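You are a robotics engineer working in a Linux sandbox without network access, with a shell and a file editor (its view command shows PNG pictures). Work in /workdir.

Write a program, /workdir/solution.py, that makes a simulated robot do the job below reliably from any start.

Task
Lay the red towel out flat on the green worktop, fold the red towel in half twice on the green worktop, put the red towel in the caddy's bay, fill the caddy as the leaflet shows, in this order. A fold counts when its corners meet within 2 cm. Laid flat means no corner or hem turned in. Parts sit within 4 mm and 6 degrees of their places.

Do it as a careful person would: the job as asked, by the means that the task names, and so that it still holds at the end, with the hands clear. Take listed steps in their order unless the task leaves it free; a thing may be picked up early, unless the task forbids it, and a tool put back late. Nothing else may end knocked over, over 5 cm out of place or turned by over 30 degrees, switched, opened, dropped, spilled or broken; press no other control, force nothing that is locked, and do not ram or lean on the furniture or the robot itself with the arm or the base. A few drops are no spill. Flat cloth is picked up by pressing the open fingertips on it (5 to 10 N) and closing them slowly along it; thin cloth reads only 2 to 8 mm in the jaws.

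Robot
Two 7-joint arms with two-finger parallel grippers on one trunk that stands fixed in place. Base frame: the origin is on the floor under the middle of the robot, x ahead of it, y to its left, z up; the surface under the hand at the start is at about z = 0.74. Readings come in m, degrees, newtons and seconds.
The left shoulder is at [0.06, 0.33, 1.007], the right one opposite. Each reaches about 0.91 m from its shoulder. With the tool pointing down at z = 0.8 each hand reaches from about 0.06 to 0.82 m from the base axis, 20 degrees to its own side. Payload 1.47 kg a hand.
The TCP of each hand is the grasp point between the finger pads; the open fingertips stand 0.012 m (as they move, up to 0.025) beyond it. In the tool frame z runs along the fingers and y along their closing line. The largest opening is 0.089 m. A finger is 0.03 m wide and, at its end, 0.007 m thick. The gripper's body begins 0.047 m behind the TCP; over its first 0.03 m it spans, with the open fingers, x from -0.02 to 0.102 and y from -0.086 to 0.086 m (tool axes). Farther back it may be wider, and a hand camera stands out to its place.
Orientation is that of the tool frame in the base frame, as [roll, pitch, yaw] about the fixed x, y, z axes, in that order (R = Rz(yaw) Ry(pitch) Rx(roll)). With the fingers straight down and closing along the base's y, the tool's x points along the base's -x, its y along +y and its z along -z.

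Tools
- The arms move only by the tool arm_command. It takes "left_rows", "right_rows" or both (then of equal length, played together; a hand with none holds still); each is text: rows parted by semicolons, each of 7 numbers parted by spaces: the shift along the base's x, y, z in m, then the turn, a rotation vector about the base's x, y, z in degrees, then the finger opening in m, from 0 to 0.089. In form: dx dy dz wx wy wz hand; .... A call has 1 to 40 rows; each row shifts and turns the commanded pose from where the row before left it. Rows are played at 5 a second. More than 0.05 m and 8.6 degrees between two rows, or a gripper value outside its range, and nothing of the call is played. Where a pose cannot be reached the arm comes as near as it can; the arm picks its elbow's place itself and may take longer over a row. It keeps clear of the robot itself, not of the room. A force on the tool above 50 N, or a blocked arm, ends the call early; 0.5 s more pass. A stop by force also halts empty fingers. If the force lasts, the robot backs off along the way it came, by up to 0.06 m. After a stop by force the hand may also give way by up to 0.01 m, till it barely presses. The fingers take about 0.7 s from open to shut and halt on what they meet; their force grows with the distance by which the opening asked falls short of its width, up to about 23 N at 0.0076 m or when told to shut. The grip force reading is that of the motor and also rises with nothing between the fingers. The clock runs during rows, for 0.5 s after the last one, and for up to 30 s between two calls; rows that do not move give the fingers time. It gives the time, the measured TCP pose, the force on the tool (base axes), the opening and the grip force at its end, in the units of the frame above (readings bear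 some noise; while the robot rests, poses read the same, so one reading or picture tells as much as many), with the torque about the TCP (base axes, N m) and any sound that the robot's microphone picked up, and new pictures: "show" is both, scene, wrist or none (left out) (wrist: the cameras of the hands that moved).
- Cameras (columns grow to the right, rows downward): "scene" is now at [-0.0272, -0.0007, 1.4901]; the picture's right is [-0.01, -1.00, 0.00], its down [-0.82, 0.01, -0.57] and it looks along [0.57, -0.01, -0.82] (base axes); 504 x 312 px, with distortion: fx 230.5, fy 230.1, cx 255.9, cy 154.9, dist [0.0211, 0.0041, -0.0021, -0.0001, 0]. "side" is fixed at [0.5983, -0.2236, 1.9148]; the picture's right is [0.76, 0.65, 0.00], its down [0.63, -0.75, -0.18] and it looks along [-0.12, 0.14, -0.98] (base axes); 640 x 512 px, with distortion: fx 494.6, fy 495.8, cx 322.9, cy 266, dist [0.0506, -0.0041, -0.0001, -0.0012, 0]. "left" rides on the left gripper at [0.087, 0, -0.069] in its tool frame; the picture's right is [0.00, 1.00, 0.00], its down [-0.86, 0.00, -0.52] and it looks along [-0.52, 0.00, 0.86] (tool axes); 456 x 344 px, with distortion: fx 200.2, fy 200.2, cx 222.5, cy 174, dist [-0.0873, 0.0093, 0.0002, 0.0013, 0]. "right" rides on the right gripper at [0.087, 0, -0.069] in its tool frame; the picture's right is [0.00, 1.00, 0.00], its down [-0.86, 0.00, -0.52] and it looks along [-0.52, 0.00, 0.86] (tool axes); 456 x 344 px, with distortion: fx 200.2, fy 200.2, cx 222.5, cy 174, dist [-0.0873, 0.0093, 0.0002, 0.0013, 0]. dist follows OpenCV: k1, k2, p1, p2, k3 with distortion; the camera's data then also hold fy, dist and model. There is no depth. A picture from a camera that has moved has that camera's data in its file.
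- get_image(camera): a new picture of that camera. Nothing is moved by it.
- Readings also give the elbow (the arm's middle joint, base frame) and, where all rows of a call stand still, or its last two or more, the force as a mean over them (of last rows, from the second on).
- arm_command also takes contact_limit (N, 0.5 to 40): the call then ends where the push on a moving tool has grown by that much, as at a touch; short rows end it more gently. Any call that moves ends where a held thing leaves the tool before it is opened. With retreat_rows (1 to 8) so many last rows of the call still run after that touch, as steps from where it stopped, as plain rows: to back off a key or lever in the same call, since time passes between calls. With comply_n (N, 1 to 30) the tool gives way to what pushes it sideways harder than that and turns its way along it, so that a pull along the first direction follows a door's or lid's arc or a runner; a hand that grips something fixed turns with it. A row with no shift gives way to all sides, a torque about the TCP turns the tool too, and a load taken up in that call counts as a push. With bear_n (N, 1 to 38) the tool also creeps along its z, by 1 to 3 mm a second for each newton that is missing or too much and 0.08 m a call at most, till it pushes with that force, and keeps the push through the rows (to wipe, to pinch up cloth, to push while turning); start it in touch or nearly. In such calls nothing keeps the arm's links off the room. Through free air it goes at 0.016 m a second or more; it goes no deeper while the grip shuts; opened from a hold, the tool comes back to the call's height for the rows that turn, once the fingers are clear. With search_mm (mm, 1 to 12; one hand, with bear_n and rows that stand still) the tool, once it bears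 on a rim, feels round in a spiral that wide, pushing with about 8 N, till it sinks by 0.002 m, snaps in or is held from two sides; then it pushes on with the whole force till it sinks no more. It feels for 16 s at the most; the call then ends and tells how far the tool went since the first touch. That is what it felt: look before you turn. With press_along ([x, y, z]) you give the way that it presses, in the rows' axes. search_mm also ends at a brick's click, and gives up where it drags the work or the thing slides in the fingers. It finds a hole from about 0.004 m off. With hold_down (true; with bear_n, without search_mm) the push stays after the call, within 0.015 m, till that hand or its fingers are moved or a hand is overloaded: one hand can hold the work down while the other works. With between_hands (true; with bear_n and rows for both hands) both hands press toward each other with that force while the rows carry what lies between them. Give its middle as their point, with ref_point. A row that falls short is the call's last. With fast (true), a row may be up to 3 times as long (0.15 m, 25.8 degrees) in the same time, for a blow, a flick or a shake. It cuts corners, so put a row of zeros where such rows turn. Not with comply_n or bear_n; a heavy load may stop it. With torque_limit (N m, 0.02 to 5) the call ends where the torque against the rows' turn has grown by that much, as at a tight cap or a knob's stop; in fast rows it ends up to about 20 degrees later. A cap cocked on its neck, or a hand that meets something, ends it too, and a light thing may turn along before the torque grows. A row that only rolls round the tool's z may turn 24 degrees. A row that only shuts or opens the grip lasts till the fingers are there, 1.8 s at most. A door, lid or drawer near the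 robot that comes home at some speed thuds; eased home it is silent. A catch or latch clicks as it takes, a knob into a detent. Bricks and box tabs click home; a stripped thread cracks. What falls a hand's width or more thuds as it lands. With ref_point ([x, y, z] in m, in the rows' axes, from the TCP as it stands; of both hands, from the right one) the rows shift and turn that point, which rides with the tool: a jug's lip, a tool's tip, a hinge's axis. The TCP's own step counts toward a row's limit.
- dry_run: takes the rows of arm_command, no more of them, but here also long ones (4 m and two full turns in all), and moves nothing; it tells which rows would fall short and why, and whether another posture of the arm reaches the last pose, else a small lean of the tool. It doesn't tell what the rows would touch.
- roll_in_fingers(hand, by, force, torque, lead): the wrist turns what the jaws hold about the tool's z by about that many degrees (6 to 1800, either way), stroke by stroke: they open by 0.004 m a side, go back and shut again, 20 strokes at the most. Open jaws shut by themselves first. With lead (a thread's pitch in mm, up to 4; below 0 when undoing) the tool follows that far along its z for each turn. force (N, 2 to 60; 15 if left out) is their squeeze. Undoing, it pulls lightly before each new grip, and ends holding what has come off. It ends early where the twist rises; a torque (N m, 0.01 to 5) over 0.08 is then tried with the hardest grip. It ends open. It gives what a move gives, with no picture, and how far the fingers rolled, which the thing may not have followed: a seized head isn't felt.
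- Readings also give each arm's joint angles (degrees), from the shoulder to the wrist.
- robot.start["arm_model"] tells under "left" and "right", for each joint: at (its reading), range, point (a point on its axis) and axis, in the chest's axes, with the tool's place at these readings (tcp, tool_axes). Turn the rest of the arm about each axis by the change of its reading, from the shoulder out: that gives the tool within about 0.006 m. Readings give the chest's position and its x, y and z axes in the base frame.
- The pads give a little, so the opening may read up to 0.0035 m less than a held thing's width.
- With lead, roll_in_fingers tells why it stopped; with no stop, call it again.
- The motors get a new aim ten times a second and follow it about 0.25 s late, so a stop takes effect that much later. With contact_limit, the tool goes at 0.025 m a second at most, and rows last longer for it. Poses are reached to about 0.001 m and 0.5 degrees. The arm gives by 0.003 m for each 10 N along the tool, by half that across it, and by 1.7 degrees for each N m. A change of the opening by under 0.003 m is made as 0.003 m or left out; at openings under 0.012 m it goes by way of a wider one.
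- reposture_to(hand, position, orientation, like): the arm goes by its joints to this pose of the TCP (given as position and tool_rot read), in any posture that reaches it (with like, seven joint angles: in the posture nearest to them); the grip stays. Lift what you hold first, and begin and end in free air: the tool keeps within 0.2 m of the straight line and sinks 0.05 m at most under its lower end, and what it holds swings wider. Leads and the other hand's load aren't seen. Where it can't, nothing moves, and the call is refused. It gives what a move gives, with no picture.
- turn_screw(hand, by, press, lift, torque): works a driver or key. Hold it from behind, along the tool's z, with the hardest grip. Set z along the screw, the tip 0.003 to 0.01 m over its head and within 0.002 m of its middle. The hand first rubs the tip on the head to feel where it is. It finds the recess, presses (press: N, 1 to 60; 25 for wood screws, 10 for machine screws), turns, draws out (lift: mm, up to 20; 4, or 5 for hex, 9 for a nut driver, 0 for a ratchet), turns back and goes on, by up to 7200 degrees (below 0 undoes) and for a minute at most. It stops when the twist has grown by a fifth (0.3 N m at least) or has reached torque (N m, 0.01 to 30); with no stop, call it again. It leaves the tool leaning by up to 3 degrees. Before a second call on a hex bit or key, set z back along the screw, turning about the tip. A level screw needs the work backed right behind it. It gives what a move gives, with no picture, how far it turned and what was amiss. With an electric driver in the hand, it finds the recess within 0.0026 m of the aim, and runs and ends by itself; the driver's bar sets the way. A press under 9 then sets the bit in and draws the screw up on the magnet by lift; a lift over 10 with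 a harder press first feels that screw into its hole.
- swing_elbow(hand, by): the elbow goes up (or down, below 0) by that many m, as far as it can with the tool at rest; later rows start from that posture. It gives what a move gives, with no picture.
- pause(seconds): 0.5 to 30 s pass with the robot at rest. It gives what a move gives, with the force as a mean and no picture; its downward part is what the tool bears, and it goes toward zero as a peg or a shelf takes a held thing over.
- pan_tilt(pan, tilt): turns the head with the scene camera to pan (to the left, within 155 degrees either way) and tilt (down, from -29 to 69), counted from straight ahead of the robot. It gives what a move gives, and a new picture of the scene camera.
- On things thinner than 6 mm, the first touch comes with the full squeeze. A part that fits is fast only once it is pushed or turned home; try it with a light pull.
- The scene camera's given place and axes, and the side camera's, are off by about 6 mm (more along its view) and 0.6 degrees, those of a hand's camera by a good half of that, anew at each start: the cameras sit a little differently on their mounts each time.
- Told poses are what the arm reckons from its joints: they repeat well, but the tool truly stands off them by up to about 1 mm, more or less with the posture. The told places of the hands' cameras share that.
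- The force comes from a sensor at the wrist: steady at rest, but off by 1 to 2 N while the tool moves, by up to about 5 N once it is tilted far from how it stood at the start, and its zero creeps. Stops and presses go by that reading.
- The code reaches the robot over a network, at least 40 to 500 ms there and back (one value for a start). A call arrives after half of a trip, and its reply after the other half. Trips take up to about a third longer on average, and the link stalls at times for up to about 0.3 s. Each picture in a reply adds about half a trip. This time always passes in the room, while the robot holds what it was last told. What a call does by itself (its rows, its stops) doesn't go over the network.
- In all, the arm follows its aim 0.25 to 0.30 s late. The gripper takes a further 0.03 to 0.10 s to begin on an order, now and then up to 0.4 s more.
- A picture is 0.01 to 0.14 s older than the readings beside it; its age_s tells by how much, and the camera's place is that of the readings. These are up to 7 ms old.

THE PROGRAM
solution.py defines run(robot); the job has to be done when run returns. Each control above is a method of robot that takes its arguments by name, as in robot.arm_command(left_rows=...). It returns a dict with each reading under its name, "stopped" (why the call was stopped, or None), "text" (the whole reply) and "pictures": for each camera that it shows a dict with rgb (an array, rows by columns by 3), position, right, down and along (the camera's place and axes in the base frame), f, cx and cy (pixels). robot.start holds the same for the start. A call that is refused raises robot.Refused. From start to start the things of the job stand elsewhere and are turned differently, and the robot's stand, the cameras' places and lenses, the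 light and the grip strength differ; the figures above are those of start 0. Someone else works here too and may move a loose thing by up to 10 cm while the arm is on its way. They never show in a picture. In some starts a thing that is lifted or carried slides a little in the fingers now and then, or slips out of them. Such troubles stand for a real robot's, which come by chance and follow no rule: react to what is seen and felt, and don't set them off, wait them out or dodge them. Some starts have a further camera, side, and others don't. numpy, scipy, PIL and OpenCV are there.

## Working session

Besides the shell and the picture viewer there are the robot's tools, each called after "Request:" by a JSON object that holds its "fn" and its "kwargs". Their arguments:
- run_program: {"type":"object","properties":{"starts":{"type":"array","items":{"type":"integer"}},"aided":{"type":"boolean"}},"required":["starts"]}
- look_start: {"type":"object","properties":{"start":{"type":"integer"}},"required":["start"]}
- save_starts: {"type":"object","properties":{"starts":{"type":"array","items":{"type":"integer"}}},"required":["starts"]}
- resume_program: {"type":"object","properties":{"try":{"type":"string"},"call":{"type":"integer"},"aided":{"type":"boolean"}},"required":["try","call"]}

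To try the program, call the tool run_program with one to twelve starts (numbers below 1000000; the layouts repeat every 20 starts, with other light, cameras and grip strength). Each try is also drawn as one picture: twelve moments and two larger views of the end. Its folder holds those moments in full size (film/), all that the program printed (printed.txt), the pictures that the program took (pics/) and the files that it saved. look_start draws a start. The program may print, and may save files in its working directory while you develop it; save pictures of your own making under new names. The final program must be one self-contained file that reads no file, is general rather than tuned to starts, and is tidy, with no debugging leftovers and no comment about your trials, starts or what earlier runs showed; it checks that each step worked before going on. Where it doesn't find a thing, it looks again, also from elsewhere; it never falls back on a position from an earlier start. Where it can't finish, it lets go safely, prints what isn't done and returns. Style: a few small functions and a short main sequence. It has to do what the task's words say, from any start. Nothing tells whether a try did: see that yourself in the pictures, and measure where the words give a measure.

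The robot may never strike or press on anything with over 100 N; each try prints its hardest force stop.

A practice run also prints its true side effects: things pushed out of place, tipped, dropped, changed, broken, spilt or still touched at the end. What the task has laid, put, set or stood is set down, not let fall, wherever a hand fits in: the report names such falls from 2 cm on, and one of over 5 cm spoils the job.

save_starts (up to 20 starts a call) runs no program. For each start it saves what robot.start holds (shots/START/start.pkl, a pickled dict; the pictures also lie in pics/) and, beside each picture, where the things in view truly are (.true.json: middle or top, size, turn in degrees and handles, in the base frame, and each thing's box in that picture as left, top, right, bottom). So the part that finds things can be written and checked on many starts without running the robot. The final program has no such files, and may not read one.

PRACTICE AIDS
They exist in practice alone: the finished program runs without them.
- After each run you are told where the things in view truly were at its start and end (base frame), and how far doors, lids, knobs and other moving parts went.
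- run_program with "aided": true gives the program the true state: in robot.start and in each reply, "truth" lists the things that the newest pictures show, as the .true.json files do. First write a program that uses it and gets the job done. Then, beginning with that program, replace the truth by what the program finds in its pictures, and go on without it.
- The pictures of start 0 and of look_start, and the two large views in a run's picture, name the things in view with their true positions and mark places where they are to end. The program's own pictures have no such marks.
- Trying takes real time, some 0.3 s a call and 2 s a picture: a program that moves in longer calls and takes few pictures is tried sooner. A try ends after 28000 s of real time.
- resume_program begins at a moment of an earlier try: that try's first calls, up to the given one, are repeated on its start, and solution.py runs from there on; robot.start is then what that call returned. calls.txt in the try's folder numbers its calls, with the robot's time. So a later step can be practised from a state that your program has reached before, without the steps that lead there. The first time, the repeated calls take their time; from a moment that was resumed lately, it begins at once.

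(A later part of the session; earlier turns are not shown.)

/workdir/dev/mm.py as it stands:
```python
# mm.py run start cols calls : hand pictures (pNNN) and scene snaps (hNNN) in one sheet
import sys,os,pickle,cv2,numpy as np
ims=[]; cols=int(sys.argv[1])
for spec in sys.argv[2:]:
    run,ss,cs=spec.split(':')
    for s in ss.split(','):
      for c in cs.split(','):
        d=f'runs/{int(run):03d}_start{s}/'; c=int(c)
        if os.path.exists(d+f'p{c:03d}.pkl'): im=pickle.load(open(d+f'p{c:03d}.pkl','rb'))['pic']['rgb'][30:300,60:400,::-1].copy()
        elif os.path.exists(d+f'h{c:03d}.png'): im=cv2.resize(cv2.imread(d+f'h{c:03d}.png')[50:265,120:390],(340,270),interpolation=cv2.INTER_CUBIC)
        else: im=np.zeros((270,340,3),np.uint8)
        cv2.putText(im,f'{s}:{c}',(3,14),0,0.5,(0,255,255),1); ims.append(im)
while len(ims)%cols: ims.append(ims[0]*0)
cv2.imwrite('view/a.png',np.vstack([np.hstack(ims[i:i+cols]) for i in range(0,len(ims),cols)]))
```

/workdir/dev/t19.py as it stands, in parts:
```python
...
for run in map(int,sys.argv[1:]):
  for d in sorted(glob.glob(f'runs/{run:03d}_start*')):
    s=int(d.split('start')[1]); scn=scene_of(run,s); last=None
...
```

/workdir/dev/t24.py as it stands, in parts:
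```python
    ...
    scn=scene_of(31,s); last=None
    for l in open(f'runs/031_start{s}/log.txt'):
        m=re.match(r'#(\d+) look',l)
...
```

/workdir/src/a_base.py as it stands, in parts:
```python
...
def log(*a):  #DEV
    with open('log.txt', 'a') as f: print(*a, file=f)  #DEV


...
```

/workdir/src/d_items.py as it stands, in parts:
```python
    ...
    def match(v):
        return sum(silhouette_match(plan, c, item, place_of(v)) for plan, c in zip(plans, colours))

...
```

Request:
{"fn": "run_program", "kwargs": {"starts": [39,43,44,46,48,50,52,54,55,67,69,73], "aided": true}}

```text
start 39: the program ran to its end; ended at 318 s after 118 calls; force stops 0; side effects: none; picture: runs/037_start39/film.png
truly, at the start (base frame, m): red towel middle [0.614, 0.35, 0.757], its own corners [[0.556, 0.387, 0.741], [0.571, 0.246, 0.741], [0.704, 0.239, 0.741], [0.74, 0.451, 0.742]], 33% lying open; green worktop top [0.61, -0.05, 0.74], turned 90.0 degrees; caddy's bay top [0.495, -0.28, 0.746], turned -92.0 degrees; barbecue caddy middle [0.494, -0.314, 0.757], turned -92.0 degrees; ketchup bottle middle [0.427, -0.507, 0.818], turned 169.0 degrees; mustard bottle middle [0.44, -0.645, 0.818], turned -40.0 degrees; salt pot middle [0.579, -0.561, 0.781], turned -112.0 degrees; pepper pot middle [0.591, -0.629, 0.781], turned -107.0 degrees
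truly, at the end (base frame, m): red towel middle [0.419, 0.124, 0.744], its own corners [[0.42, -0.005, 0.747], [0.443, 0.002, 0.753], [0.454, 0.01, 0.741], [0.436, 0.004, 0.75]], 27% lying open; green worktop top [0.61, -0.05, 0.74], turned 90.0 degrees; caddy's bay top [0.495, -0.28, 0.746], turned -92.0 degrees; barbecue caddy middle [0.494, -0.314, 0.757], turned -92.0 degrees; ketchup bottle middle [0.427, -0.507, 0.818], turned 169.0 degrees; mustard bottle middle [0.44, -0.645, 0.818], turned -40.0 degrees; salt pot middle [0.579, -0.561, 0.781], turned -112.0 degrees; pepper pot middle [0.591, -0.629, 0.781], turned -107.0 degrees

start 43: the program ran to its end; ended at 197 s after 85 calls; force stops 0; side effects: none; picture: runs/037_start43/film.png
truly, at the start (base frame, m): red towel middle [0.557, 0.456, 0.757], its own corners [[0.528, 0.535, 0.741], [0.451, 0.417, 0.741], [0.555, 0.313, 0.741], [0.725, 0.423, 0.741]], 34% lying open; green worktop top [0.56, 0.0, 0.74], turned 90.0 degrees; caddy's bay top [0.465, -0.241, 0.746], turned -87.0 degrees; barbecue caddy middle [0.466, -0.275, 0.757], turned -87.0 degrees; ketchup bottle middle [0.433, -0.594, 0.818], turned 78.0 degrees; mustard bottle middle [0.336, -0.513, 0.818], turned -176.0 degrees; salt pot middle [0.457, -0.489, 0.781], turned -4.0 degrees; pepper pot middle [0.558, -0.584, 0.781], turned 102.0 degrees
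truly, at the end (base frame, m): red towel middle [0.395, 0.131, 0.745], its own corners [[0.475, 0.031, 0.741], [0.449, 0.017, 0.742], [0.435, 0.01, 0.745], [0.437, 0.02, 0.747]], 28% lying open; green worktop top [0.56, 0.0, 0.74], turned 90.0 degrees; caddy's bay top [0.465, -0.241, 0.746], turned -87.0 degrees; barbecue caddy middle [0.466, -0.275, 0.757], turned -87.0 degrees; ketchup bottle middle [0.433, -0.594, 0.818], turned 78.0 degrees; mustard bottle middle [0.336, -0.513, 0.818], turned -176.0 degrees; salt pot middle [0.457, -0.489, 0.781], turned -4.0 degrees; pepper pot middle [0.558, -0.584, 0.781], turned 102.0 degrees

start 44: the program ran to its end; ended at 199 s after 87 calls; force stops 0; side effects: none; picture: runs/037_start44/film.png
truly, at the start (base frame, m): red towel middle [0.388, 0.388, 0.757], its own corners [[0.362, 0.458, 0.741], [0.262, 0.346, 0.741], [0.398, 0.252, 0.741], [0.566, 0.396, 0.741]], 37% lying open; green worktop top [0.46, 0.0, 0.74], turned 90.0 degrees; caddy's bay top [0.352, -0.199, 0.746], turned -82.0 degrees; barbecue caddy middle [0.357, -0.233, 0.757], turned -82.0 degrees; ketchup bottle middle [0.325, -0.621, 0.818], turned 20.0 degrees; mustard bottle middle [0.445, -0.474, 0.818], turned 52.0 degrees; salt pot middle [0.445, -0.58, 0.781], turned 120.0 degrees; pepper pot middle [0.325, -0.516, 0.781], turned -9.0 degrees; leaflet middle [0.634, -0.34, 0.873], turned -90.0 degrees
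truly, at the end (base frame, m): red towel middle [0.373, 0.148, 0.745], its own corners [[0.454, 0.05, 0.741], [0.432, 0.044, 0.742], [0.437, 0.04, 0.748], [0.44, 0.04, 0.75]], 27% lying open; green worktop top [0.46, 0.0, 0.74], turned 90.0 degrees; caddy's bay top [0.352, -0.199, 0.746], turned -82.0 degrees; barbecue caddy middle [0.357, -0.233, 0.757], turned -82.0 degrees; ketchup bottle middle [0.325, -0.621, 0.818], turned 20.0 degrees; mustard bottle middle [0.445, -0.474, 0.818], turned 52.0 degrees; salt pot middle [0.445, -0.58, 0.781], turned 120.0 degrees; pepper pot middle [0.325, -0.516, 0.781], turned -9.0 degrees; leaflet middle [0.634, -0.34, 0.873], turned -90.0 degrees

start 46: the program ran to its end; ended at 230 s after 87 calls; force stops 0; side effects: none; picture: runs/037_start46/film.png
truly, at the start (base frame, m): red towel middle [0.547, 0.381, 0.757], its own corners [[0.506, 0.434, 0.741], [0.43, 0.304, 0.741], [0.553, 0.224, 0.741], [0.695, 0.439, 0.741]], 35% lying open; green worktop top [0.56, -0.05, 0.74], turned 90.0 degrees; caddy's bay top [0.463, -0.212, 0.746], turned -89.0 degrees; barbecue caddy middle [0.463, -0.246, 0.757], turned -89.0 degrees; ketchup bottle middle [0.455, -0.509, 0.818], turned 122.0 degrees; mustard bottle middle [0.391, -0.653, 0.818], turned -141.0 degrees; salt pot middle [0.473, -0.661, 0.781], turned -30.0 degrees; pepper pot middle [0.572, -0.514, 0.781], turned 95.0 degrees
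truly, at the end (base frame, m): red towel middle [0.378, 0.116, 0.745], its own corners [[0.383, -0.012, 0.745], [0.421, -0.003, 0.741], [0.428, 0.002, 0.741], [0.389, 0.011, 0.741]], 28% lying open; green worktop top [0.56, -0.05, 0.74], turned 90.0 degrees; caddy's bay top [0.463, -0.212, 0.746], turned -89.0 degrees; barbecue caddy middle [0.463, -0.246, 0.757], turned -89.0 degrees; ketchup bottle middle [0.455, -0.509, 0.818], turned 122.0 degrees; mustard bottle middle [0.391, -0.653, 0.818], turned -141.0 degrees; salt pot middle [0.473, -0.661, 0.781], turned -30.0 degrees; pepper pot middle [0.572, -0.514, 0.781], turned 95.0 degrees

start 48: the program ran to its end; ended at 207 s after 87 calls; force stops 0; side effects: none; picture: runs/037_start48/film.png
truly, at the start (base frame, m): red towel middle [0.552, 0.279, 0.759], its own corners [[0.498, 0.333, 0.741], [0.463, 0.2, 0.741], [0.589, 0.159, 0.741], [0.71, 0.315, 0.741]], 30% lying open; green worktop top [0.61, -0.1, 0.74], turned 90.0 degrees; caddy's bay top [0.525, -0.334, 0.746], turned -180.0 degrees; barbecue caddy middle [0.491, -0.335, 0.757], turned -180.0 degrees; ketchup bottle middle [0.471, -0.525, 0.818], turned -9.0 degrees; mustard bottle middle [0.595, -0.568, 0.818], turned 14.0 degrees; salt pot middle [0.638, -0.655, 0.781], turned 160.0 degrees; pepper pot middle [0.428, -0.629, 0.781], turned 45.0 degrees; leaflet middle [0.783, -0.49, 0.873], turned -90.0 degrees
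truly, at the end (base frame, m): red towel middle [0.447, 0.047, 0.744], its own corners [[0.498, -0.063, 0.744], [0.512, -0.064, 0.746], [0.543, -0.041, 0.742], [0.509, -0.062, 0.741]], 28% lying open; green worktop top [0.61, -0.1, 0.74], turned 90.0 degrees; caddy's bay top [0.525, -0.334, 0.746], turned -180.0 degrees; barbecue caddy middle [0.491, -0.335, 0.757], turned -180.0 degrees; ketchup bottle middle [0.471, -0.525, 0.818], turned -9.0 degrees; mustard bottle middle [0.595, -0.568, 0.818], turned 14.0 degrees; salt pot middle [0.638, -0.655, 0.781], turned 160.0 degrees; pepper pot middle [0.428, -0.629, 0.781], turned 45.0 degrees

start 50: the program ran to its end; ended at 242 s after 101 calls; force stops 0; side effects: none; picture: runs/037_start50/film.png
truly, at the start (base frame, m): red towel middle [0.553, 0.315, 0.758], its own corners [[0.49, 0.348, 0.741], [0.478, 0.2, 0.742], [0.646, 0.228, 0.741], [0.682, 0.42, 0.741]], 33% lying open; green worktop top [0.61, -0.1, 0.74], turned 90.0 degrees; caddy's bay top [0.501, -0.291, 0.746], turned -94.0 degrees; barbecue caddy middle [0.498, -0.325, 0.757], turned -94.0 degrees; ketchup bottle middle [0.406, -0.661, 0.818], turned 102.0 degrees; mustard bottle middle [0.494, -0.585, 0.818], turned -156.0 degrees; salt pot middle [0.634, -0.576, 0.781], turned -107.0 degrees; pepper pot middle [0.655, -0.66, 0.781], turned -117.0 degrees; leaflet middle [0.768, -0.32, 0.873], turned -92.0 degrees
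truly, at the end (base frame, m): red towel middle [0.467, 0.17, 0.747], its own corners [[0.538, 0.084, 0.741], [0.541, 0.073, 0.742], [0.544, 0.066, 0.743], [0.543, 0.069, 0.745]], 26% lying open; green worktop top [0.61, -0.1, 0.74], turned 90.0 degrees; caddy's bay top [0.501, -0.291, 0.746], turned -94.0 degrees; barbecue caddy middle [0.498, -0.325, 0.757], turned -94.0 degrees; ketchup bottle middle [0.406, -0.661, 0.818], turned 102.0 degrees; mustard bottle middle [0.494, -0.585, 0.818], turned -156.0 degrees; salt pot middle [0.634, -0.576, 0.781], turned -107.0 degrees; pepper pot middle [0.655, -0.66, 0.781], turned -117.0 degrees

start 52: the program ran to its end; ended at 271 s after 101 calls; force stops 0; side effects: none; picture: runs/037_start52/film.png
truly, at the start (base frame, m): red towel middle [0.523, 0.394, 0.756], its own corners [[0.462, 0.449, 0.741], [0.446, 0.302, 0.741], [0.613, 0.292, 0.741], [0.666, 0.488, 0.741]], 34% lying open; green worktop top [0.56, 0.05, 0.74], turned 90.0 degrees; caddy's bay top [0.456, -0.181, 0.746], turned -93.0 degrees; barbecue caddy middle [0.454, -0.215, 0.757], turned -93.0 degrees; ketchup bottle middle [0.443, -0.555, 0.818], turned -80.0 degrees; mustard bottle middle [0.432, -0.45, 0.818], turned 172.0 degrees; salt pot middle [0.536, -0.424, 0.781], turned -120.0 degrees; pepper pot middle [0.327, -0.501, 0.781], turned -82.0 degrees; leaflet middle [0.73, -0.274, 0.873], turned -90.0 degrees
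truly, at the end (base frame, m): red towel middle [0.478, 0.45, 0.741], its own corners [[0.349, 0.257, 0.741], [0.633, 0.236, 0.741], [0.617, 0.673, 0.741], [0.32, 0.662, 0.741]], 99% lying open; green worktop top [0.56, 0.05, 0.74], turned 90.0 degrees; caddy's bay top [0.456, -0.181, 0.746], turned -93.0 degrees; barbecue caddy middle [0.454, -0.215, 0.757], turned -93.0 degrees; ketchup bottle middle [0.443, -0.555, 0.818], turned -80.0 degrees; mustard bottle middle [0.432, -0.45, 0.818], turned 172.0 degrees; salt pot middle [0.536, -0.424, 0.781], turned -120.0 degrees; pepper pot middle [0.327, -0.501, 0.781], turned -82.0 degrees; leaflet middle [0.73, -0.274, 0.873], turned -90.0 degrees
the towel did not come to lie flat

start 54: the program ran to its end; ended at 256 s after 98 calls; force stops 0; side effects: none; picture: runs/037_start54/film.png
truly, at the start (base frame, m): red towel middle [0.505, 0.402, 0.757], its own corners [[0.456, 0.449, 0.741], [0.417, 0.357, 0.75], [0.579, 0.285, 0.741], [0.656, 0.476, 0.741]], 33% lying open; green worktop top [0.51, -0.05, 0.74], turned 90.0 degrees; caddy's bay top [0.404, -0.221, 0.746], turned -102.0 degrees; barbecue caddy middle [0.397, -0.254, 0.757], turned -102.0 degrees; ketchup bottle middle [0.288, -0.48, 0.818], turned -152.0 degrees; mustard bottle middle [0.401, -0.519, 0.818], turned -57.0 degrees; salt pot middle [0.321, -0.586, 0.781], turned -44.0 degrees; pepper pot middle [0.436, -0.625, 0.781], turned 158.0 degrees; leaflet middle [0.682, -0.356, 0.873], turned -90.0 degrees
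truly, at the end (base frame, m): red towel middle [0.428, 0.359, 0.741], its own corners [[0.558, 0.589, 0.741], [0.262, 0.563, 0.741], [0.35, 0.148, 0.741], [0.59, 0.153, 0.741]], 98% lying open; green worktop top [0.51, -0.05, 0.74], turned 90.0 degrees; caddy's bay top [0.404, -0.221, 0.746], turned -102.0 degrees; barbecue caddy middle [0.397, -0.254, 0.757], turned -102.0 degrees; ketchup bottle middle [0.288, -0.48, 0.818], turned -152.0 degrees; mustard bottle middle [0.401, -0.519, 0.818], turned -57.0 degrees; salt pot middle [0.321, -0.586, 0.781], turned -44.0 degrees; pepper pot middle [0.436, -0.625, 0.781], turned 158.0 degrees; leaflet middle [0.682, -0.356, 0.873], turned -90.0 degrees
the towel did not come to lie flat

start 55: the program ran to its end; ended at 253 s after 99 calls; force stops 0; side effects: none; picture: runs/037_start55/film.png
truly, at the start (base frame, m): red towel middle [0.66, 0.312, 0.757], its own corners [[0.624, 0.391, 0.741], [0.568, 0.255, 0.742], [0.686, 0.185, 0.741], [0.804, 0.343, 0.741]], 31% lying open; green worktop top [0.66, -0.1, 0.74], turned 90.0 degrees; caddy's bay top [0.541, -0.271, 0.746], turned -91.0 degrees; barbecue caddy middle [0.541, -0.305, 0.757], turned -91.0 degrees; ketchup bottle middle [0.502, -0.676, 0.818], turned -179.0 degrees; mustard bottle middle [0.548, -0.515, 0.818], turned -57.0 degrees; salt pot middle [0.647, -0.497, 0.781], turned -50.0 degrees; pepper pot middle [0.47, -0.562, 0.781], turned 12.0 degrees
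truly, at the end (base frame, m): red towel middle [0.498, 0.045, 0.752], its own corners [[0.58, -0.033, 0.741], [0.419, -0.064, 0.744], [0.461, -0.068, 0.741], [0.567, -0.037, 0.747]], 29% lying open; green worktop top [0.66, -0.1, 0.74], turned 90.0 degrees; caddy's bay top [0.541, -0.271, 0.746], turned -91.0 degrees; barbecue caddy middle [0.541, -0.305, 0.757], turned -91.0 degrees; ketchup bottle middle [0.502, -0.676, 0.818], turned -179.0 degrees; mustard bottle middle [0.548, -0.515, 0.818], turned -57.0 degrees; salt pot middle [0.647, -0.497, 0.781], turned -50.0 degrees; pepper pot middle [0.47, -0.562, 0.781], turned 12.0 degrees

start 67: the program ran to its end; ended at 239 s after 103 calls; force stops 0; side effects: none; picture: runs/037_start67/film.png
truly, at the start (base frame, m): red towel middle [0.484, 0.405, 0.76], its own corners [[0.425, 0.471, 0.741], [0.392, 0.336, 0.752], [0.519, 0.285, 0.741], [0.594, 0.481, 0.741]], 29% lying open; green worktop top [0.46, 0.05, 0.74], turned 90.0 degrees; caddy's bay top [0.34, -0.209, 0.746], turned -91.0 degrees; barbecue caddy middle [0.339, -0.243, 0.757], turned -91.0 degrees; ketchup bottle middle [0.371, -0.457, 0.818], turned 166.0 degrees; mustard bottle middle [0.236, -0.434, 0.818], turned 91.0 degrees; salt pot middle [0.444, -0.472, 0.781], turned 55.0 degrees; pepper pot middle [0.329, -0.525, 0.781], turned 179.0 degrees; leaflet middle [0.608, -0.285, 0.873], turned -89.0 degrees
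truly, at the end (base frame, m): red towel middle [0.344, 0.175, 0.749], its own corners [[0.447, 0.087, 0.741], [0.237, 0.076, 0.748], [0.249, 0.039, 0.747], [0.444, 0.085, 0.742]], 34% lying open; green worktop top [0.46, 0.05, 0.74], turned 90.0 degrees; caddy's bay top [0.34, -0.209, 0.746], turned -91.0 degrees; barbecue caddy middle [0.339, -0.243, 0.757], turned -91.0 degrees; ketchup bottle middle [0.371, -0.457, 0.818], turned 166.0 degrees; mustard bottle middle [0.236, -0.434, 0.818], turned 91.0 degrees; salt pot middle [0.444, -0.472, 0.781], turned 55.0 degrees; pepper pot middle [0.329, -0.525, 0.781], turned 179.0 degrees; leaflet middle [0.608, -0.285, 0.873], turned -89.0 degrees

start 69: the program ran to its end; ended at 323 s after 124 calls; force stops 0; side effects: none; picture: runs/037_start69/film.png
truly, at the start (base frame, m): red towel middle [0.417, 0.258, 0.759], its own corners [[0.351, 0.309, 0.741], [0.337, 0.15, 0.741], [0.509, 0.174, 0.741], [0.535, 0.375, 0.741]], 32% lying open; green worktop top [0.46, -0.1, 0.74], turned 90.0 degrees; caddy's bay top [0.346, -0.265, 0.746], turned -87.0 degrees; barbecue caddy middle [0.347, -0.299, 0.757], turned -87.0 degrees; ketchup bottle middle [0.308, -0.537, 0.818], turned 100.0 degrees; mustard bottle middle [0.375, -0.609, 0.818], turned 76.0 degrees; salt pot middle [0.482, -0.538, 0.781], turned 148.0 degrees; pepper pot middle [0.326, -0.692, 0.781], turned 61.0 degrees; leaflet middle [0.634, -0.44, 0.873], turned -90.0 degrees
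truly, at the end (base frame, m): red towel middle [0.341, 0.079, 0.747], its own corners [[0.311, -0.051, 0.741], [0.353, -0.027, 0.743], [0.408, -0.026, 0.742], [0.304, -0.012, 0.741]], 29% lying open; green worktop top [0.46, -0.1, 0.74], turned 90.0 degrees; caddy's bay top [0.346, -0.265, 0.746], turned -87.0 degrees; barbecue caddy middle [0.347, -0.299, 0.757], turned -87.0 degrees; ketchup bottle middle [0.308, -0.537, 0.818], turned 100.0 degrees; mustard bottle middle [0.375, -0.609, 0.818], turned 76.0 degrees; salt pot middle [0.482, -0.538, 0.781], turned 148.0 degrees; pepper pot middle [0.326, -0.692, 0.781], turned 61.0 degrees; leaflet middle [0.634, -0.44, 0.873], turned -90.0 degrees

start 73: the program ran to its end; ended at 277 s after 115 calls; force stops 0; side effects: none; picture: runs/037_start73/film.png
truly, at the start (base frame, m): red towel middle [0.636, 0.329, 0.757], its own corners [[0.572, 0.376, 0.741], [0.568, 0.236, 0.741], [0.712, 0.213, 0.741], [0.807, 0.415, 0.741]], 35% lying open; green worktop top [0.66, -0.05, 0.74], turned 90.0 degrees; caddy's bay top [0.568, -0.23, 0.746], turned -97.0 degrees; barbecue caddy middle [0.564, -0.263, 0.757], turned -97.0 degrees; ketchup bottle middle [0.502, -0.673, 0.818], turned -18.0 degrees; mustard bottle middle [0.445, -0.602, 0.818], turned -175.0 degrees; salt pot middle [0.657, -0.513, 0.781], turned -95.0 degrees; pepper pot middle [0.431, -0.471, 0.781], turned -17.0 degrees
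truly, at the end (base frame, m): red towel middle [0.519, 0.127, 0.744], its own corners [[0.602, 0.046, 0.741], [0.6, 0.028, 0.743], [0.592, 0.023, 0.746], [0.59, 0.025, 0.747]], 26% lying open; green worktop top [0.66, -0.05, 0.74], turned 90.0 degrees; caddy's bay top [0.568, -0.23, 0.746], turned -97.0 degrees; barbecue caddy middle [0.564, -0.263, 0.757], turned -97.0 degrees; ketchup bottle middle [0.502, -0.673, 0.818], turned -18.0 degrees; mustard bottle middle [0.445, -0.602, 0.818], turned -175.0 degrees; salt pot middle [0.657, -0.513, 0.781], turned -95.0 degrees; pepper pot middle [0.431, -0.471, 0.781], turned -17.0 degrees
```

```bash
cd /workdir; cat > dev/t25.py <<'E'
# t25.py run : fold statistics. per state: offsets (x,y,z) of c1-c0, c2-c3 and, for stacks, c3-c0 and the largest pair
import sys,re,glob,numpy as np,itertools
run=int(sys.argv[1])
for d in sorted(glob.glob(f'runs/{run:03d}_start*'),key=lambda d:int(d.split('start')[1])):
    if len(sys.argv)>2 and d.split('start')[1] not in sys.argv[2].split(','): continue
    out=[d.split('start')[1]]; C=None; tugs=0; look=None
    for l in open(d+'/log.txt'):
        m=re.match(r'#(\d+) (look \w+|snap) (\[\[.*?\]\])(.*)',l)
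        tag=None
        if m:
            C=np.array(eval(m[3])); n=m[1]
            if m[2]=='snap': tag=m[4].strip()
        if l.startswith('draw'): tugs+=1
        if l.startswith('RECOVER'): out.append('REC')
        if l.startswith('FAILED'): out.append(l.strip())
        if l.startswith('pinched'): out.append('p'+l[8:].strip().replace('0.00','').replace('0.0',''))
        if l.startswith('aim') and np.ptp(C[:,0])>250:
            A=np.array(eval(l[4:])); mids=np.array([(C[0]+C[1])/2,(C[2]+C[3])/2])[:,:2]; u=(mids[1]-mids[0]); u=u/np.linalg.norm(u)*np.sign(u[1])
            out.append(f'tugs{tugs} aim'+str([round(float((a-mids[np.linalg.norm(mids-a,axis=1).argmin()])@[u[1],-u[0]]),1) for a in A]))
        if l.startswith(('doubled','stack')): tag=l.strip()
        if tag:
            f=lambda v:','.join(map(str,v))
            s=f'\n   {n} {tag}: {f(C[1]-C[0])} | {f(C[2]-C[3])}'
            if np.ptp(C[:,1])<200: s+=f' | halves {f(((C[2]+C[3]-C[0]-C[1])/2).astype(int))} MAX {max(np.linalg.norm(a-b) for a,b in itertools.combinations(C,2)):.0f}'
            out.append(s)
    print(*out)
E
python3 dev/t25.py 37
```

```text
39 tugs6 aim[-1.3, -1.9] p[23, 23] 
   90 F1 hang: 13,3,-1 | 3,0,1 
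   96 doubled 0.058: 4,0,3 | 6,-1,0 p[56] 
   104 F2 hang: 20,-11,7 | 24,12,7 | halves 12,26,2 MAX 44 
   106 F2 laid 45: 20,4,1 | 33,15,-6 | halves 15,12,-3 MAX 48 
   108 F2 hang: 23,-2,9 | 21,-2,4 | halves 11,8,1 MAX 34 
   110 F2 laid 0: 23,6,1 | 24,9,-7 | halves 11,9,-3 MAX 39 
   112 F2 hang: 24,-6,9 | 15,-2,0 | halves 7,9,0 MAX 28 
   114 F2 laid 45: 23,7,7 | 18,6,-9 | halves 13,8,-5 MAX 38 
   118 stack 0.055 0.059: 23,7,6 | 18,6,-9 | halves 13,8,-4 MAX 38
43 tugs3 aim[-2.0, -0.7] p[23, 3] 
   57 F1 hang: -11,-8,0 | -7,-9,5 
   63 doubled 0.046: -5,-8,-2 | -6,-8,0 p[76] 
   71 F2 hang: -23,5,-7 | -7,4,-11 | halves -22,-12,-1 MAX 39 
   73 F2 laid 45: -25,-9,1 | -5,-8,-1 | halves -23,-9,4 MAX 42 
   75 F2 hang: -24,3,-9 | -3,1,-11 | halves -22,-11,-3 MAX 39 
   77 F2 laid 0: -29,-20,0 | -1,-4,-2 | halves -20,-11,3 MAX 42 
   79 F2 hang: -24,-1,-10 | -4,0,-10 | halves -29,-16,-2 MAX 48 
   81 F2 laid 45: -26,-14,1 | -3,-10,-2 | halves -26,-9,4 MAX 46 
   85 stack 0.068 0.059: -26,-14,1 | -2,-10,-2 | halves -26,-9,4 MAX 45
44 tugs3 aim[-2.8, -3.3] p[24, 24] 
   59 F1 hang: -8,-9,-1 | -3,-4,6 
   65 doubled 0.058: -11,-6,0 | -9,-5,-3 p[52] 
   73 F2 hang: -23,3,-7 | -6,4,-5 | halves -6,-15,-1 MAX 25 
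   75 F2 laid 45: -24,-10,0 | -4,-3,-4 | halves -3,-7,7 MAX 26 
   77 F2 hang: -19,3,-7 | -5,5,-5 | halves -7,-14,-2 MAX 23 
   79 F2 laid 0: -20,-8,1 | -4,1,-3 | halves -5,-9,6 MAX 22 
   81 F2 hang: -22,2,-6 | -5,5,-3 | halves -6,-13,-1 MAX 23 
   83 F2 laid 45: -22,-6,1 | -3,0,-2 | halves -4,-7,7 MAX 23 
   87 stack 0.08 0.059: -22,-6,1 | -3,0,-2 | halves -4,-7,7 MAX 23
46 tugs3 aim[-1.7, -2.0] p[28, 28] 
   59 F1 hang: 7,-5,1 | 3,-1,-2 
   65 doubled 0.046: 6,-3,2 | 5,-1,3 p[36] 
   73 F2 hang: 26,-11,7 | 34,-12,5 | halves 6,16,-1 MAX 38 
   75 F2 laid 45: 21,5,2 | 42,-10,0 | halves 1,13,-1 MAX 43 
   77 F2 hang: 29,-14,10 | 37,-13,-9 | halves 9,16,5 MAX 43 
   79 F2 laid 0: 26,6,1 | 41,-7,0 | halves 1,12,0 MAX 42 
   81 F2 hang: 29,-17,8 | 36,-20,-11 | halves 10,13,6 MAX 44 
   83 F2 laid 45: 38,9,-4 | 39,-9,0 | halves 6,14,-2 MAX 47 
   87 stack 0.055 0.059: 38,9,-4 | 39,-9,0 | halves 6,14,-2 MAX 47
48 tugs4 aim[-0.3, -0.2] p[23, 23] 
   59 F1 hang: 4,-14,0 | -7,-13,-28 
   65 doubled 0.058: 4,-13,2 | 35,-12,-1 p[65] 
   73 F2 hang: 14,-8,-2 | 41,11,21 | halves 12,20,7 MAX 49 
   75 F2 laid 45: 12,-2,2 | 48,30,1 | halves 17,13,-4 MAX 57 
   77 F2 hang: 13,-6,1 | 35,11,20 | halves 19,18,7 MAX 51 
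   79 F2 laid 0: 12,-5,2 | 41,31,1 | halves 19,18,-3 MAX 56 
   81 F2 hang: 14,-5,1 | 31,16,20 | halves 20,19,7 MAX 53 
   83 F2 laid 45: 14,-1,2 | 34,21,1 | halves 21,12,-3 MAX 50 
   87 stack 0.068 0.059: 14,-1,2 | 34,21,1 | halves 21,12,-3 MAX 50
50 tugs6 aim[1.3, 0.2] p[29, 29] 
   73 F1 hang: -1,-2,-2 | -5,-1,1 
   79 doubled 0.046: -2,-1,-1 | -7,-2,-1 p[29] 
   87 F2 hang: 4,-3,-4 | -1,3,-4 | halves -8,-28,-4 MAX 32 
   89 F2 laid 45: -12,-17,-4 | -1,-2,-2 | halves -2,-11,1 MAX 23 
   91 F2 hang: 10,-11,-3 | -1,1,-5 | halves -7,-25,-3 MAX 31 
   93 F2 laid 0: 3,-9,1 | 2,-3,-2 | halves -1,-11,3 MAX 17 
   95 F2 hang: 10,-16,-2 | 1,0,-3 | halves -7,-21,-2 MAX 29 
   97 F2 laid 45: 3,-11,1 | 1,-3,-2 | halves 4,-11,2 MAX 19 
   101 stack 0.08 0.059: 3,-11,1 | 1,-3,-2 | halves 4,-11,2 MAX 19
52 FAILED the towel did not come to lie flat
54 FAILED the towel did not come to lie flat
55 tugs6 aim[-0.3, -2.5] p[29, 24] 
   71 F1 hang: -9,-2,0 | -6,-3,3 
   77 doubled 0.058: -5,-1,-6 | -6,-5,-8 p[29] 
   85 F2 hang: -36,2,-15 | -15,1,-11 | halves 1,-36,2 MAX 49 
   87 F2 laid 45: -55,-25,0 | -16,-15,-6 | halves 1,-11,5 MAX 60 
   89 F2 hang: -46,10,-24 | -25,11,-24 | halves 4,-28,0 MAX 61 
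   91 F2 laid 0: -60,-32,0 | -23,-21,-5 | halves 12,1,6 MAX 68 
   93 F2 hang: -125,-27,-45 | -71,15,-43 | halves 18,7,-1 MAX 136 
   95 F2 laid 45: -161,-31,3 | -106,-31,-6 | halves 14,-4,1 MAX 164 
   99 stack 0.08 0.059: -161,-31,3 | -106,-31,-6 | halves 14,-4,1 MAX 164
67 tugs6 aim[0.2, -1.3] p[24, 24] 
   75 F1 hang: -10,-4,0 | -1,-2,3 
   81 doubled 0.046: -4,-3,-2 | -7,-2,1 p[21] 
   89 F2 hang: -105,53,-33 | -82,22,-34 | halves -1,-26,0 MAX 122 
   91 F2 laid 45: -136,15,2 | -165,-40,6 | halves -15,-30,3 MAX 172 
   93 F2 hang: -148,43,-41 | -116,-8,-44 | halves 11,-32,0 MAX 159 
   95 F2 laid 0: -184,-9,2 | -182,-44,-4 | halves -2,-19,1 MAX 191 
   97 F2 hang: -150,15,-33 | -114,-30,-39 | halves 10,-43,1 MAX 154 
   99 F2 laid 45: -210,-11,8 | -195,-45,5 | halves 4,-19,0 MAX 210 
   103 stack 0.055 0.059: -210,-11,7 | -195,-46,5 | halves 4,-19,0 MAX 210
69 tugs7 aim[-1.5, 0.8] p[25, 25] 
   96 F1 hang: 5,-4,2 | 0,-4,-2 
   102 doubled 0.058: 3,-1,2 | 8,-2,0 p[31] 
   110 F2 hang: 20,-22,14 | 63,-11,17 | halves 3,15,-4 MAX 66 
   112 F2 laid 45: 31,19,-5 | 79,-1,1 | halves 9,10,-4 MAX 79 
   114 F2 hang: 30,-5,18 | 84,-18,2 | halves 8,7,5 MAX 86 
   116 F2 laid 0: 37,16,-4 | 89,1,1 | halves 18,10,-3 MAX 89 
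   118 F2 hang: 30,-3,18 | 90,-17,1 | halves 13,9,4 MAX 92 
   120 F2 laid 45: 42,24,1 | 104,-14,1 | halves 24,20,-1 MAX 105 
   124 stack 0.068 0.059: 42,24,2 | 104,-14,1 | halves 24,20,0 MAX 105
73 tugs7 aim[-0.6, 0.2] p[29, 29] 
   87 F1 hang: -3,1,1 | -2,3,1 
   93 doubled 0.046: -3,0,-1 | -6,-1,-2 p[29] 
   101 F2 hang: 4,-5,-4 | 3,-1,0 | halves -9,-17,-3 MAX 22 
   103 F2 laid 45: -12,-28,0 | 1,-2,-2 | halves -7,-16,5 MAX 34 
   105 F2 hang: 14,-7,-3 | -1,1,-2 | halves -3,-19,0 MAX 23 
   107 F2 laid 0: -4,-17,1 | 2,-2,-1 | halves -4,-12,5 MAX 23 
   109 F2 hang: 14,-12,0 | 4,-4,0 | halves -6,-15,-1 MAX 23 
   111 F2 laid 45: -2,-18,2 | 2,-2,-2 | halves -10,-13,4 MAX 25 
   115 stack 0.08 0.059: -2,-18,2 | 2,-2,-1 | halves -10,-13,4 MAX 26
```

```bash
cd /workdir; for s in 50 73 55 44; do grep -E "look|snap" runs/037_start$s/log.txt | tail -10 | cut -d' ' -f1 | tr '\n' ' '; echo; done; python3 dev/mm.py 4 37:50:79,85,87,101 37:73:93,99,101,115 37:55:77,83,85,87 37:44:65,71,73,87
```

```text
#79 #82 #85 #87 #89 #91 #93 #95 #97 #101 
#93 #96 #99 #101 #103 #105 #107 #109 #111 #115 
#77 #80 #83 #85 #87 #89 #91 #93 #95 #99 
#65 #68 #71 #73 #75 #77 #79 #81 #83 #87 
```

View /workdir/view/a.png

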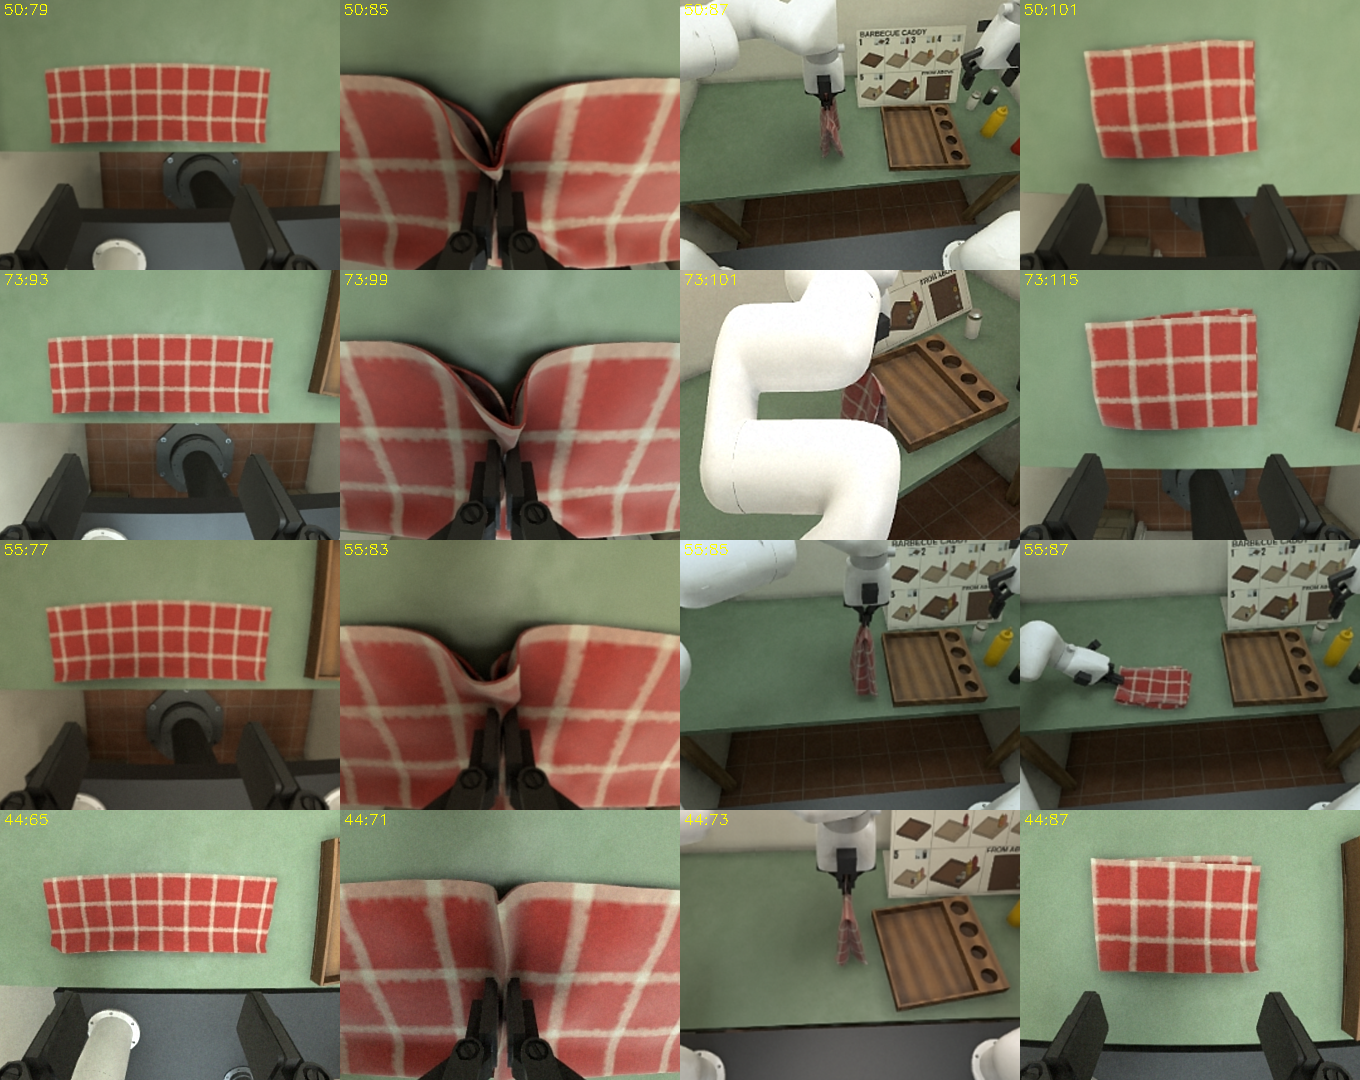

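```bash
cd /workdir
diff <(sed -n '/^def resume/,$p' runs/032_start20/solution.py) /dev/null | cut -c3- | tail -62; echo ------; cut -c1-200 runs/033_start20/log.txt | tail -32
```

```text
    hang = TOWEL_WIDTH - tab - w; half = TOWEL_WIDTH / 2
    origin = work_corner(scene) + [0.03, TOWEL_LENGTH / 2]
    def line(s, z): return {hand: pose(origin + [s, side * span / 2], TOUCH + z, side * 90, 0) for hand, side in SIDE.items()}
    def go(legs, step, rest=0): carry(arms, {hand: [leg[hand] for leg in legs] for hand in SIDE}, step, rest)
    go([{hand: changed(arms.at(hand), way * 0.03, z=TOUCH + 0.1) for hand in SIDE}, line(0, hang + 0.012)], 0.03, 3)
    SNAP(arms,'hang')
    go([line(0.01, hang), line(0.04, hang - 0.015), line(half + 0.03, hang - half - 0.005)], 0.025)
    SNAP(arms,'laid')
    go([line(half - 0.01, 0.065), line(tab + w + 0.035, 0.035)], 0.015)
    for hand in SIDE: arms.look(hand)
    free = {hand: true_free(arms, origin + [0.01, side * TOWEL_LENGTH / 2]) for hand, side in SIDE.items()}
    heading = bearing(free[LEFT] - free[RIGHT]) - 90
    way, left = unit(heading), unit(heading + 90)
    mid = (free[LEFT] + free[RIGHT]) / 2 + way * (tab + w)
    goal = {hand: pose(mid + side * left * span / 2, TOUCH + 0.002, heading + side * 90, 0) for hand, side in SIDE.items()}
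    go([{hand: changed(goal[hand], (*(-way * land), 0.018)) for hand in SIDE}], 0.01)
    for hand in SIDE: arms.look(hand)
    go([goal], 0.008)
    for hand in SIDE: arms.look(hand)
    slide_fingers(arms, dict.fromkeys(SIDE, -way * w / 2), [0, 0, 0.013, *np.linspace(0.02, w, int(w / 0.009) + 1)], force)
    arms.move({hand: [changed(arms.at(hand), (0, 0, 0.06), opening=OPEN)] for hand in SIDE}, step=0.03)
    for hand in SIDE: arms.look(hand)
    stand_aside(arms, scene)
    doubled = look_at_towel(arms, scene, LEFT, work_corner(scene) + [0.12, 0.22], 0.4)
    log('doubled')
    return doubled
def fold2(arms, scene, strip, w=0.075, tab=0.012, inset=0.018, lean=0, force=3.5):
    heading = strip.frame(90)[0]
    way, far = unit(heading), unit(heading - 90)
    grip = pose(strip.corner(-way, -far) + far * (tab + w / 2) + way * inset, TOUCH + 0.003, heading - 180, w)
    travel(arms, LEFT, changed(grip, z=0.83), 0.86)
    pinch(arms, {LEFT: grip}, {LEFT: -far * w / 2}, 8)
    SNAP(arms,'pinched')
    hang = TOWEL_LENGTH - inset; half = TOWEL_LENGTH / 2
    origin = work_corner(scene) + [0.05, 0.02]
    def at(s, z, ln=0): return in_reach(LEFT, pose(origin + [0, s], TOUCH + z, -90, 0, ln * unit(-90)), -90)
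    carry(arms, {LEFT: [changed(arms.at(LEFT), way * 0.04, z=TOUCH + 0.15), at(-0.02, hang + 0.01, lean)]}, 0.035, 3)
    SNAP(arms,'hang')
    carry(arms, {LEFT: [at(0, hang - 0.02, lean), at(0.04, hang - 0.045, lean), at(half, hang - half - 0.03, lean)]}, 0.025)
    SNAP(arms,'laid')
    carry(arms, {LEFT: [at(half - 0.07, 0.13, lean * 0.7), at(0.09, 0.06, lean * 0.3)]}, 0.02)
    arms.look(LEFT)
    free = true_free(arms, origin + [-0.01, 0], 2)
    goal = pose(free + [tab, inset], TOUCH + 0.004, -90, 0)
    carry(arms, {LEFT: [changed(goal, (0, 0.015, 0.02))]}, 0.012)
    arms.look(LEFT)
    free = true_free(arms, free, 2)
    goal = pose(free + [tab, inset], TOUCH + 0.004, -90, 0)
    carry(arms, {LEFT: [goal]}, 0.008)
    arms.look(LEFT)
    slide_fingers(arms, {LEFT: unit(0) * w / 2}, [0, 0, 0.013, *np.linspace(0.02, w, int(w / 0.009) + 1)], force)
    arms.move({LEFT: [changed(arms.at(LEFT), (0, 0, 0.06), opening=OPEN)]}, step=0.03)
    arms.look(LEFT)
    stack = look_at_towel(arms, scene, LEFT, free + [0.07, 0.11], 0.28)
    log('stack')
    return stack
def run(robot):
    arms,scene=resume(robot)
    try:
        flat=Cloth(arms.look(LEFT),scene)
        fold2(arms,scene,fold1(arms,scene,flat))
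    except Failed as e: print(e); log('FAILED',e)
------
#18 look left [[392, 24, 743], [318, 29, 741], [338, 462, 745], [422, 454, 742]] 0.49
#19 look right [[392, 24, 743], [318, 29, 741], [338, 462, 745], [422, 454, 742]] 0.49
#20 t=170.4 (5.8) L [0.379 0.446 0.763] [87  0  0] F[0.2, -0.6, 0.9] w0.0669 j[-21   2   1 156   0  22  67] R [0.36  0.041 0.763] [-93   0   0] F[-0.1, 0.0, 1.2] w0.0664 j[ 14  27  37 126 -28  36 164]
#21 look left [[358, 25, 742], [292, 39, 741], [335, 462, 743], [417, 454, 742]] 0.49
#22 look right [[358, 25, 742], [292, 39, 741], [335, 462, 743], [417, 454, 742]] 0.49
#23 t=173.3 (2.9) L [0.379 0.446 0.823] [87  0  0] F[-0.2, 0.0, 0.3] w0.0885 j[-20 -10   1 155   0  35  67] R [0.36  0.041 0.823] [-93   0   0] F[-0.3, 0.0, 0.6] w0.0885 j[  9  18  43 125 -19  43 157]
#24 look left [[359, 26, 743], [292, 39, 741], [335, 462, 745], [419, 454, 743]] 0.49
#25 look right [[359, 26, 743], [292, 39, 741], [335, 462, 745], [419, 454, 743]] 0.49
#26 t=179.8 (6.5) R [ 0.38  -0.362  1.12 ] [0 0 0] F[-0.2, 0.0, 0.3] w0.0885 j[  3 -29  -6 119  -3  91  -2] 
#27 t=184.7 (4.9) L [0.37  0.237 1.045] [ 0 12  0] F[-0.3, 0.2, 0.1] w0.0885 j[ 10 -41   7 142   1  67  16] 
#28 look left [[359, 26, 743], [292, 39, 741], [335, 462, 745], [419, 454, 743]] 0.49
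doubled
#29 t=190.6 (5.9) L [0.342 0.051 0.831] [-94   0   0] F[-0.1, 0.2, 0.1] w0.0756 j[ 35   0  10 142   0  38 -50] 
#30 t=192.0 (1.4) L [0.341 0.051 0.771] [-94   0   0] F[-0.3, 0.1, 0.2] w0.0756 j[ 35   9   9 145  -4  27 -47] 
#31 t=195.9 (3.9) L [0.307 0.052 0.767] [-94   1  -1] F[2.4, 1.2, 9.4] w0.0039 j[ 37   6  11 150  -4  23 -43] 
#32 snap [[307, 30, 745], [269, 59, 744], [349, 460, 745], [429, 438, 743]] pinched
#33 t=201.0 (5.1) L [0.345 0.02  1.205] [-90  -1   0] F[-0.1, 0.0, -0.3] w0.0039 j[ 34  -4  12  82   1 103 -43] 
#34 snap [[346, -2, 1182], [308, 26, 1166], [257, 94, 820], [364, 76, 810]] hang
#35 t=205.9 (4.9) L [0.347 0.261 0.946] [-90   0   0] F[-0.2, 0.1, -0.2] w0.0039 j[ 23 -35  -9 151  -6  63 -71] 
#36 snap [[348, 239, 923], [310, 267, 906], [288, 176, 742], [367, 164, 759]] laid
#37 t=209.6 (3.7) L [0.349 0.126 0.83 ] [-90   0   0] F[-0.2, 0.2, 0.2] w0.0039 j[ 32  -8   3 151   1  37 -55] 
#38 look left [[349, 105, 807], [311, 133, 791], [288, 176, 742], [371, 163, 748]] 0.16
#39 t=212.8 (3.2) L [0.341 0.203 0.792] [-90   0   0] F[-0.1, -0.3, 0.4] w0.0039 j[ 27 -10  -3 161  -1  28 -65] 
#40 look left [[342, 181, 770], [302, 210, 767], [285, 206, 742], [363, 184, 752]] 0.17
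#41 t=215.2 (2.4) L [0.336 0.213 0.774] [-90   0   0] F[0.1, -0.7, 2.4] w0.0039 j[ 26  -7  -4 164  -1  24 -66] 
#42 look left [[337, 191, 751], [304, 218, 768], [284, 209, 741], [360, 191, 745]] 0.17
#43 t=220.7 (5.5) L [0.372 0.213 0.767] [-90   0   0] F[-0.4, 0.1, 0.9] w0.0748 j[ 26   0  -5 157   0  23 -70] 
#44 t=222.0 (1.3) L [0.373 0.213 0.827] [-90   0   0] F[0.1, 0.2, -0.2] w0.0888 j[ 25 -12  -5 155  -2  36 -68] 
#45 look left [[387, 194, 752], [307, 223, 741], [343, 211, 741], [417, 192, 749]] 0.18
#46 t=227.1 (5.1) L [0.339 0.305 0.924] [ 0 12  0] F[-0.3, 0.3, -0.2] w0.0888 j[  0 -49   6 166   5  50   2] 
#47 look left [[387, 194, 752], [307, 223, 741], [343, 211, 741], [417, 192, 749]] 0.18
stack
```

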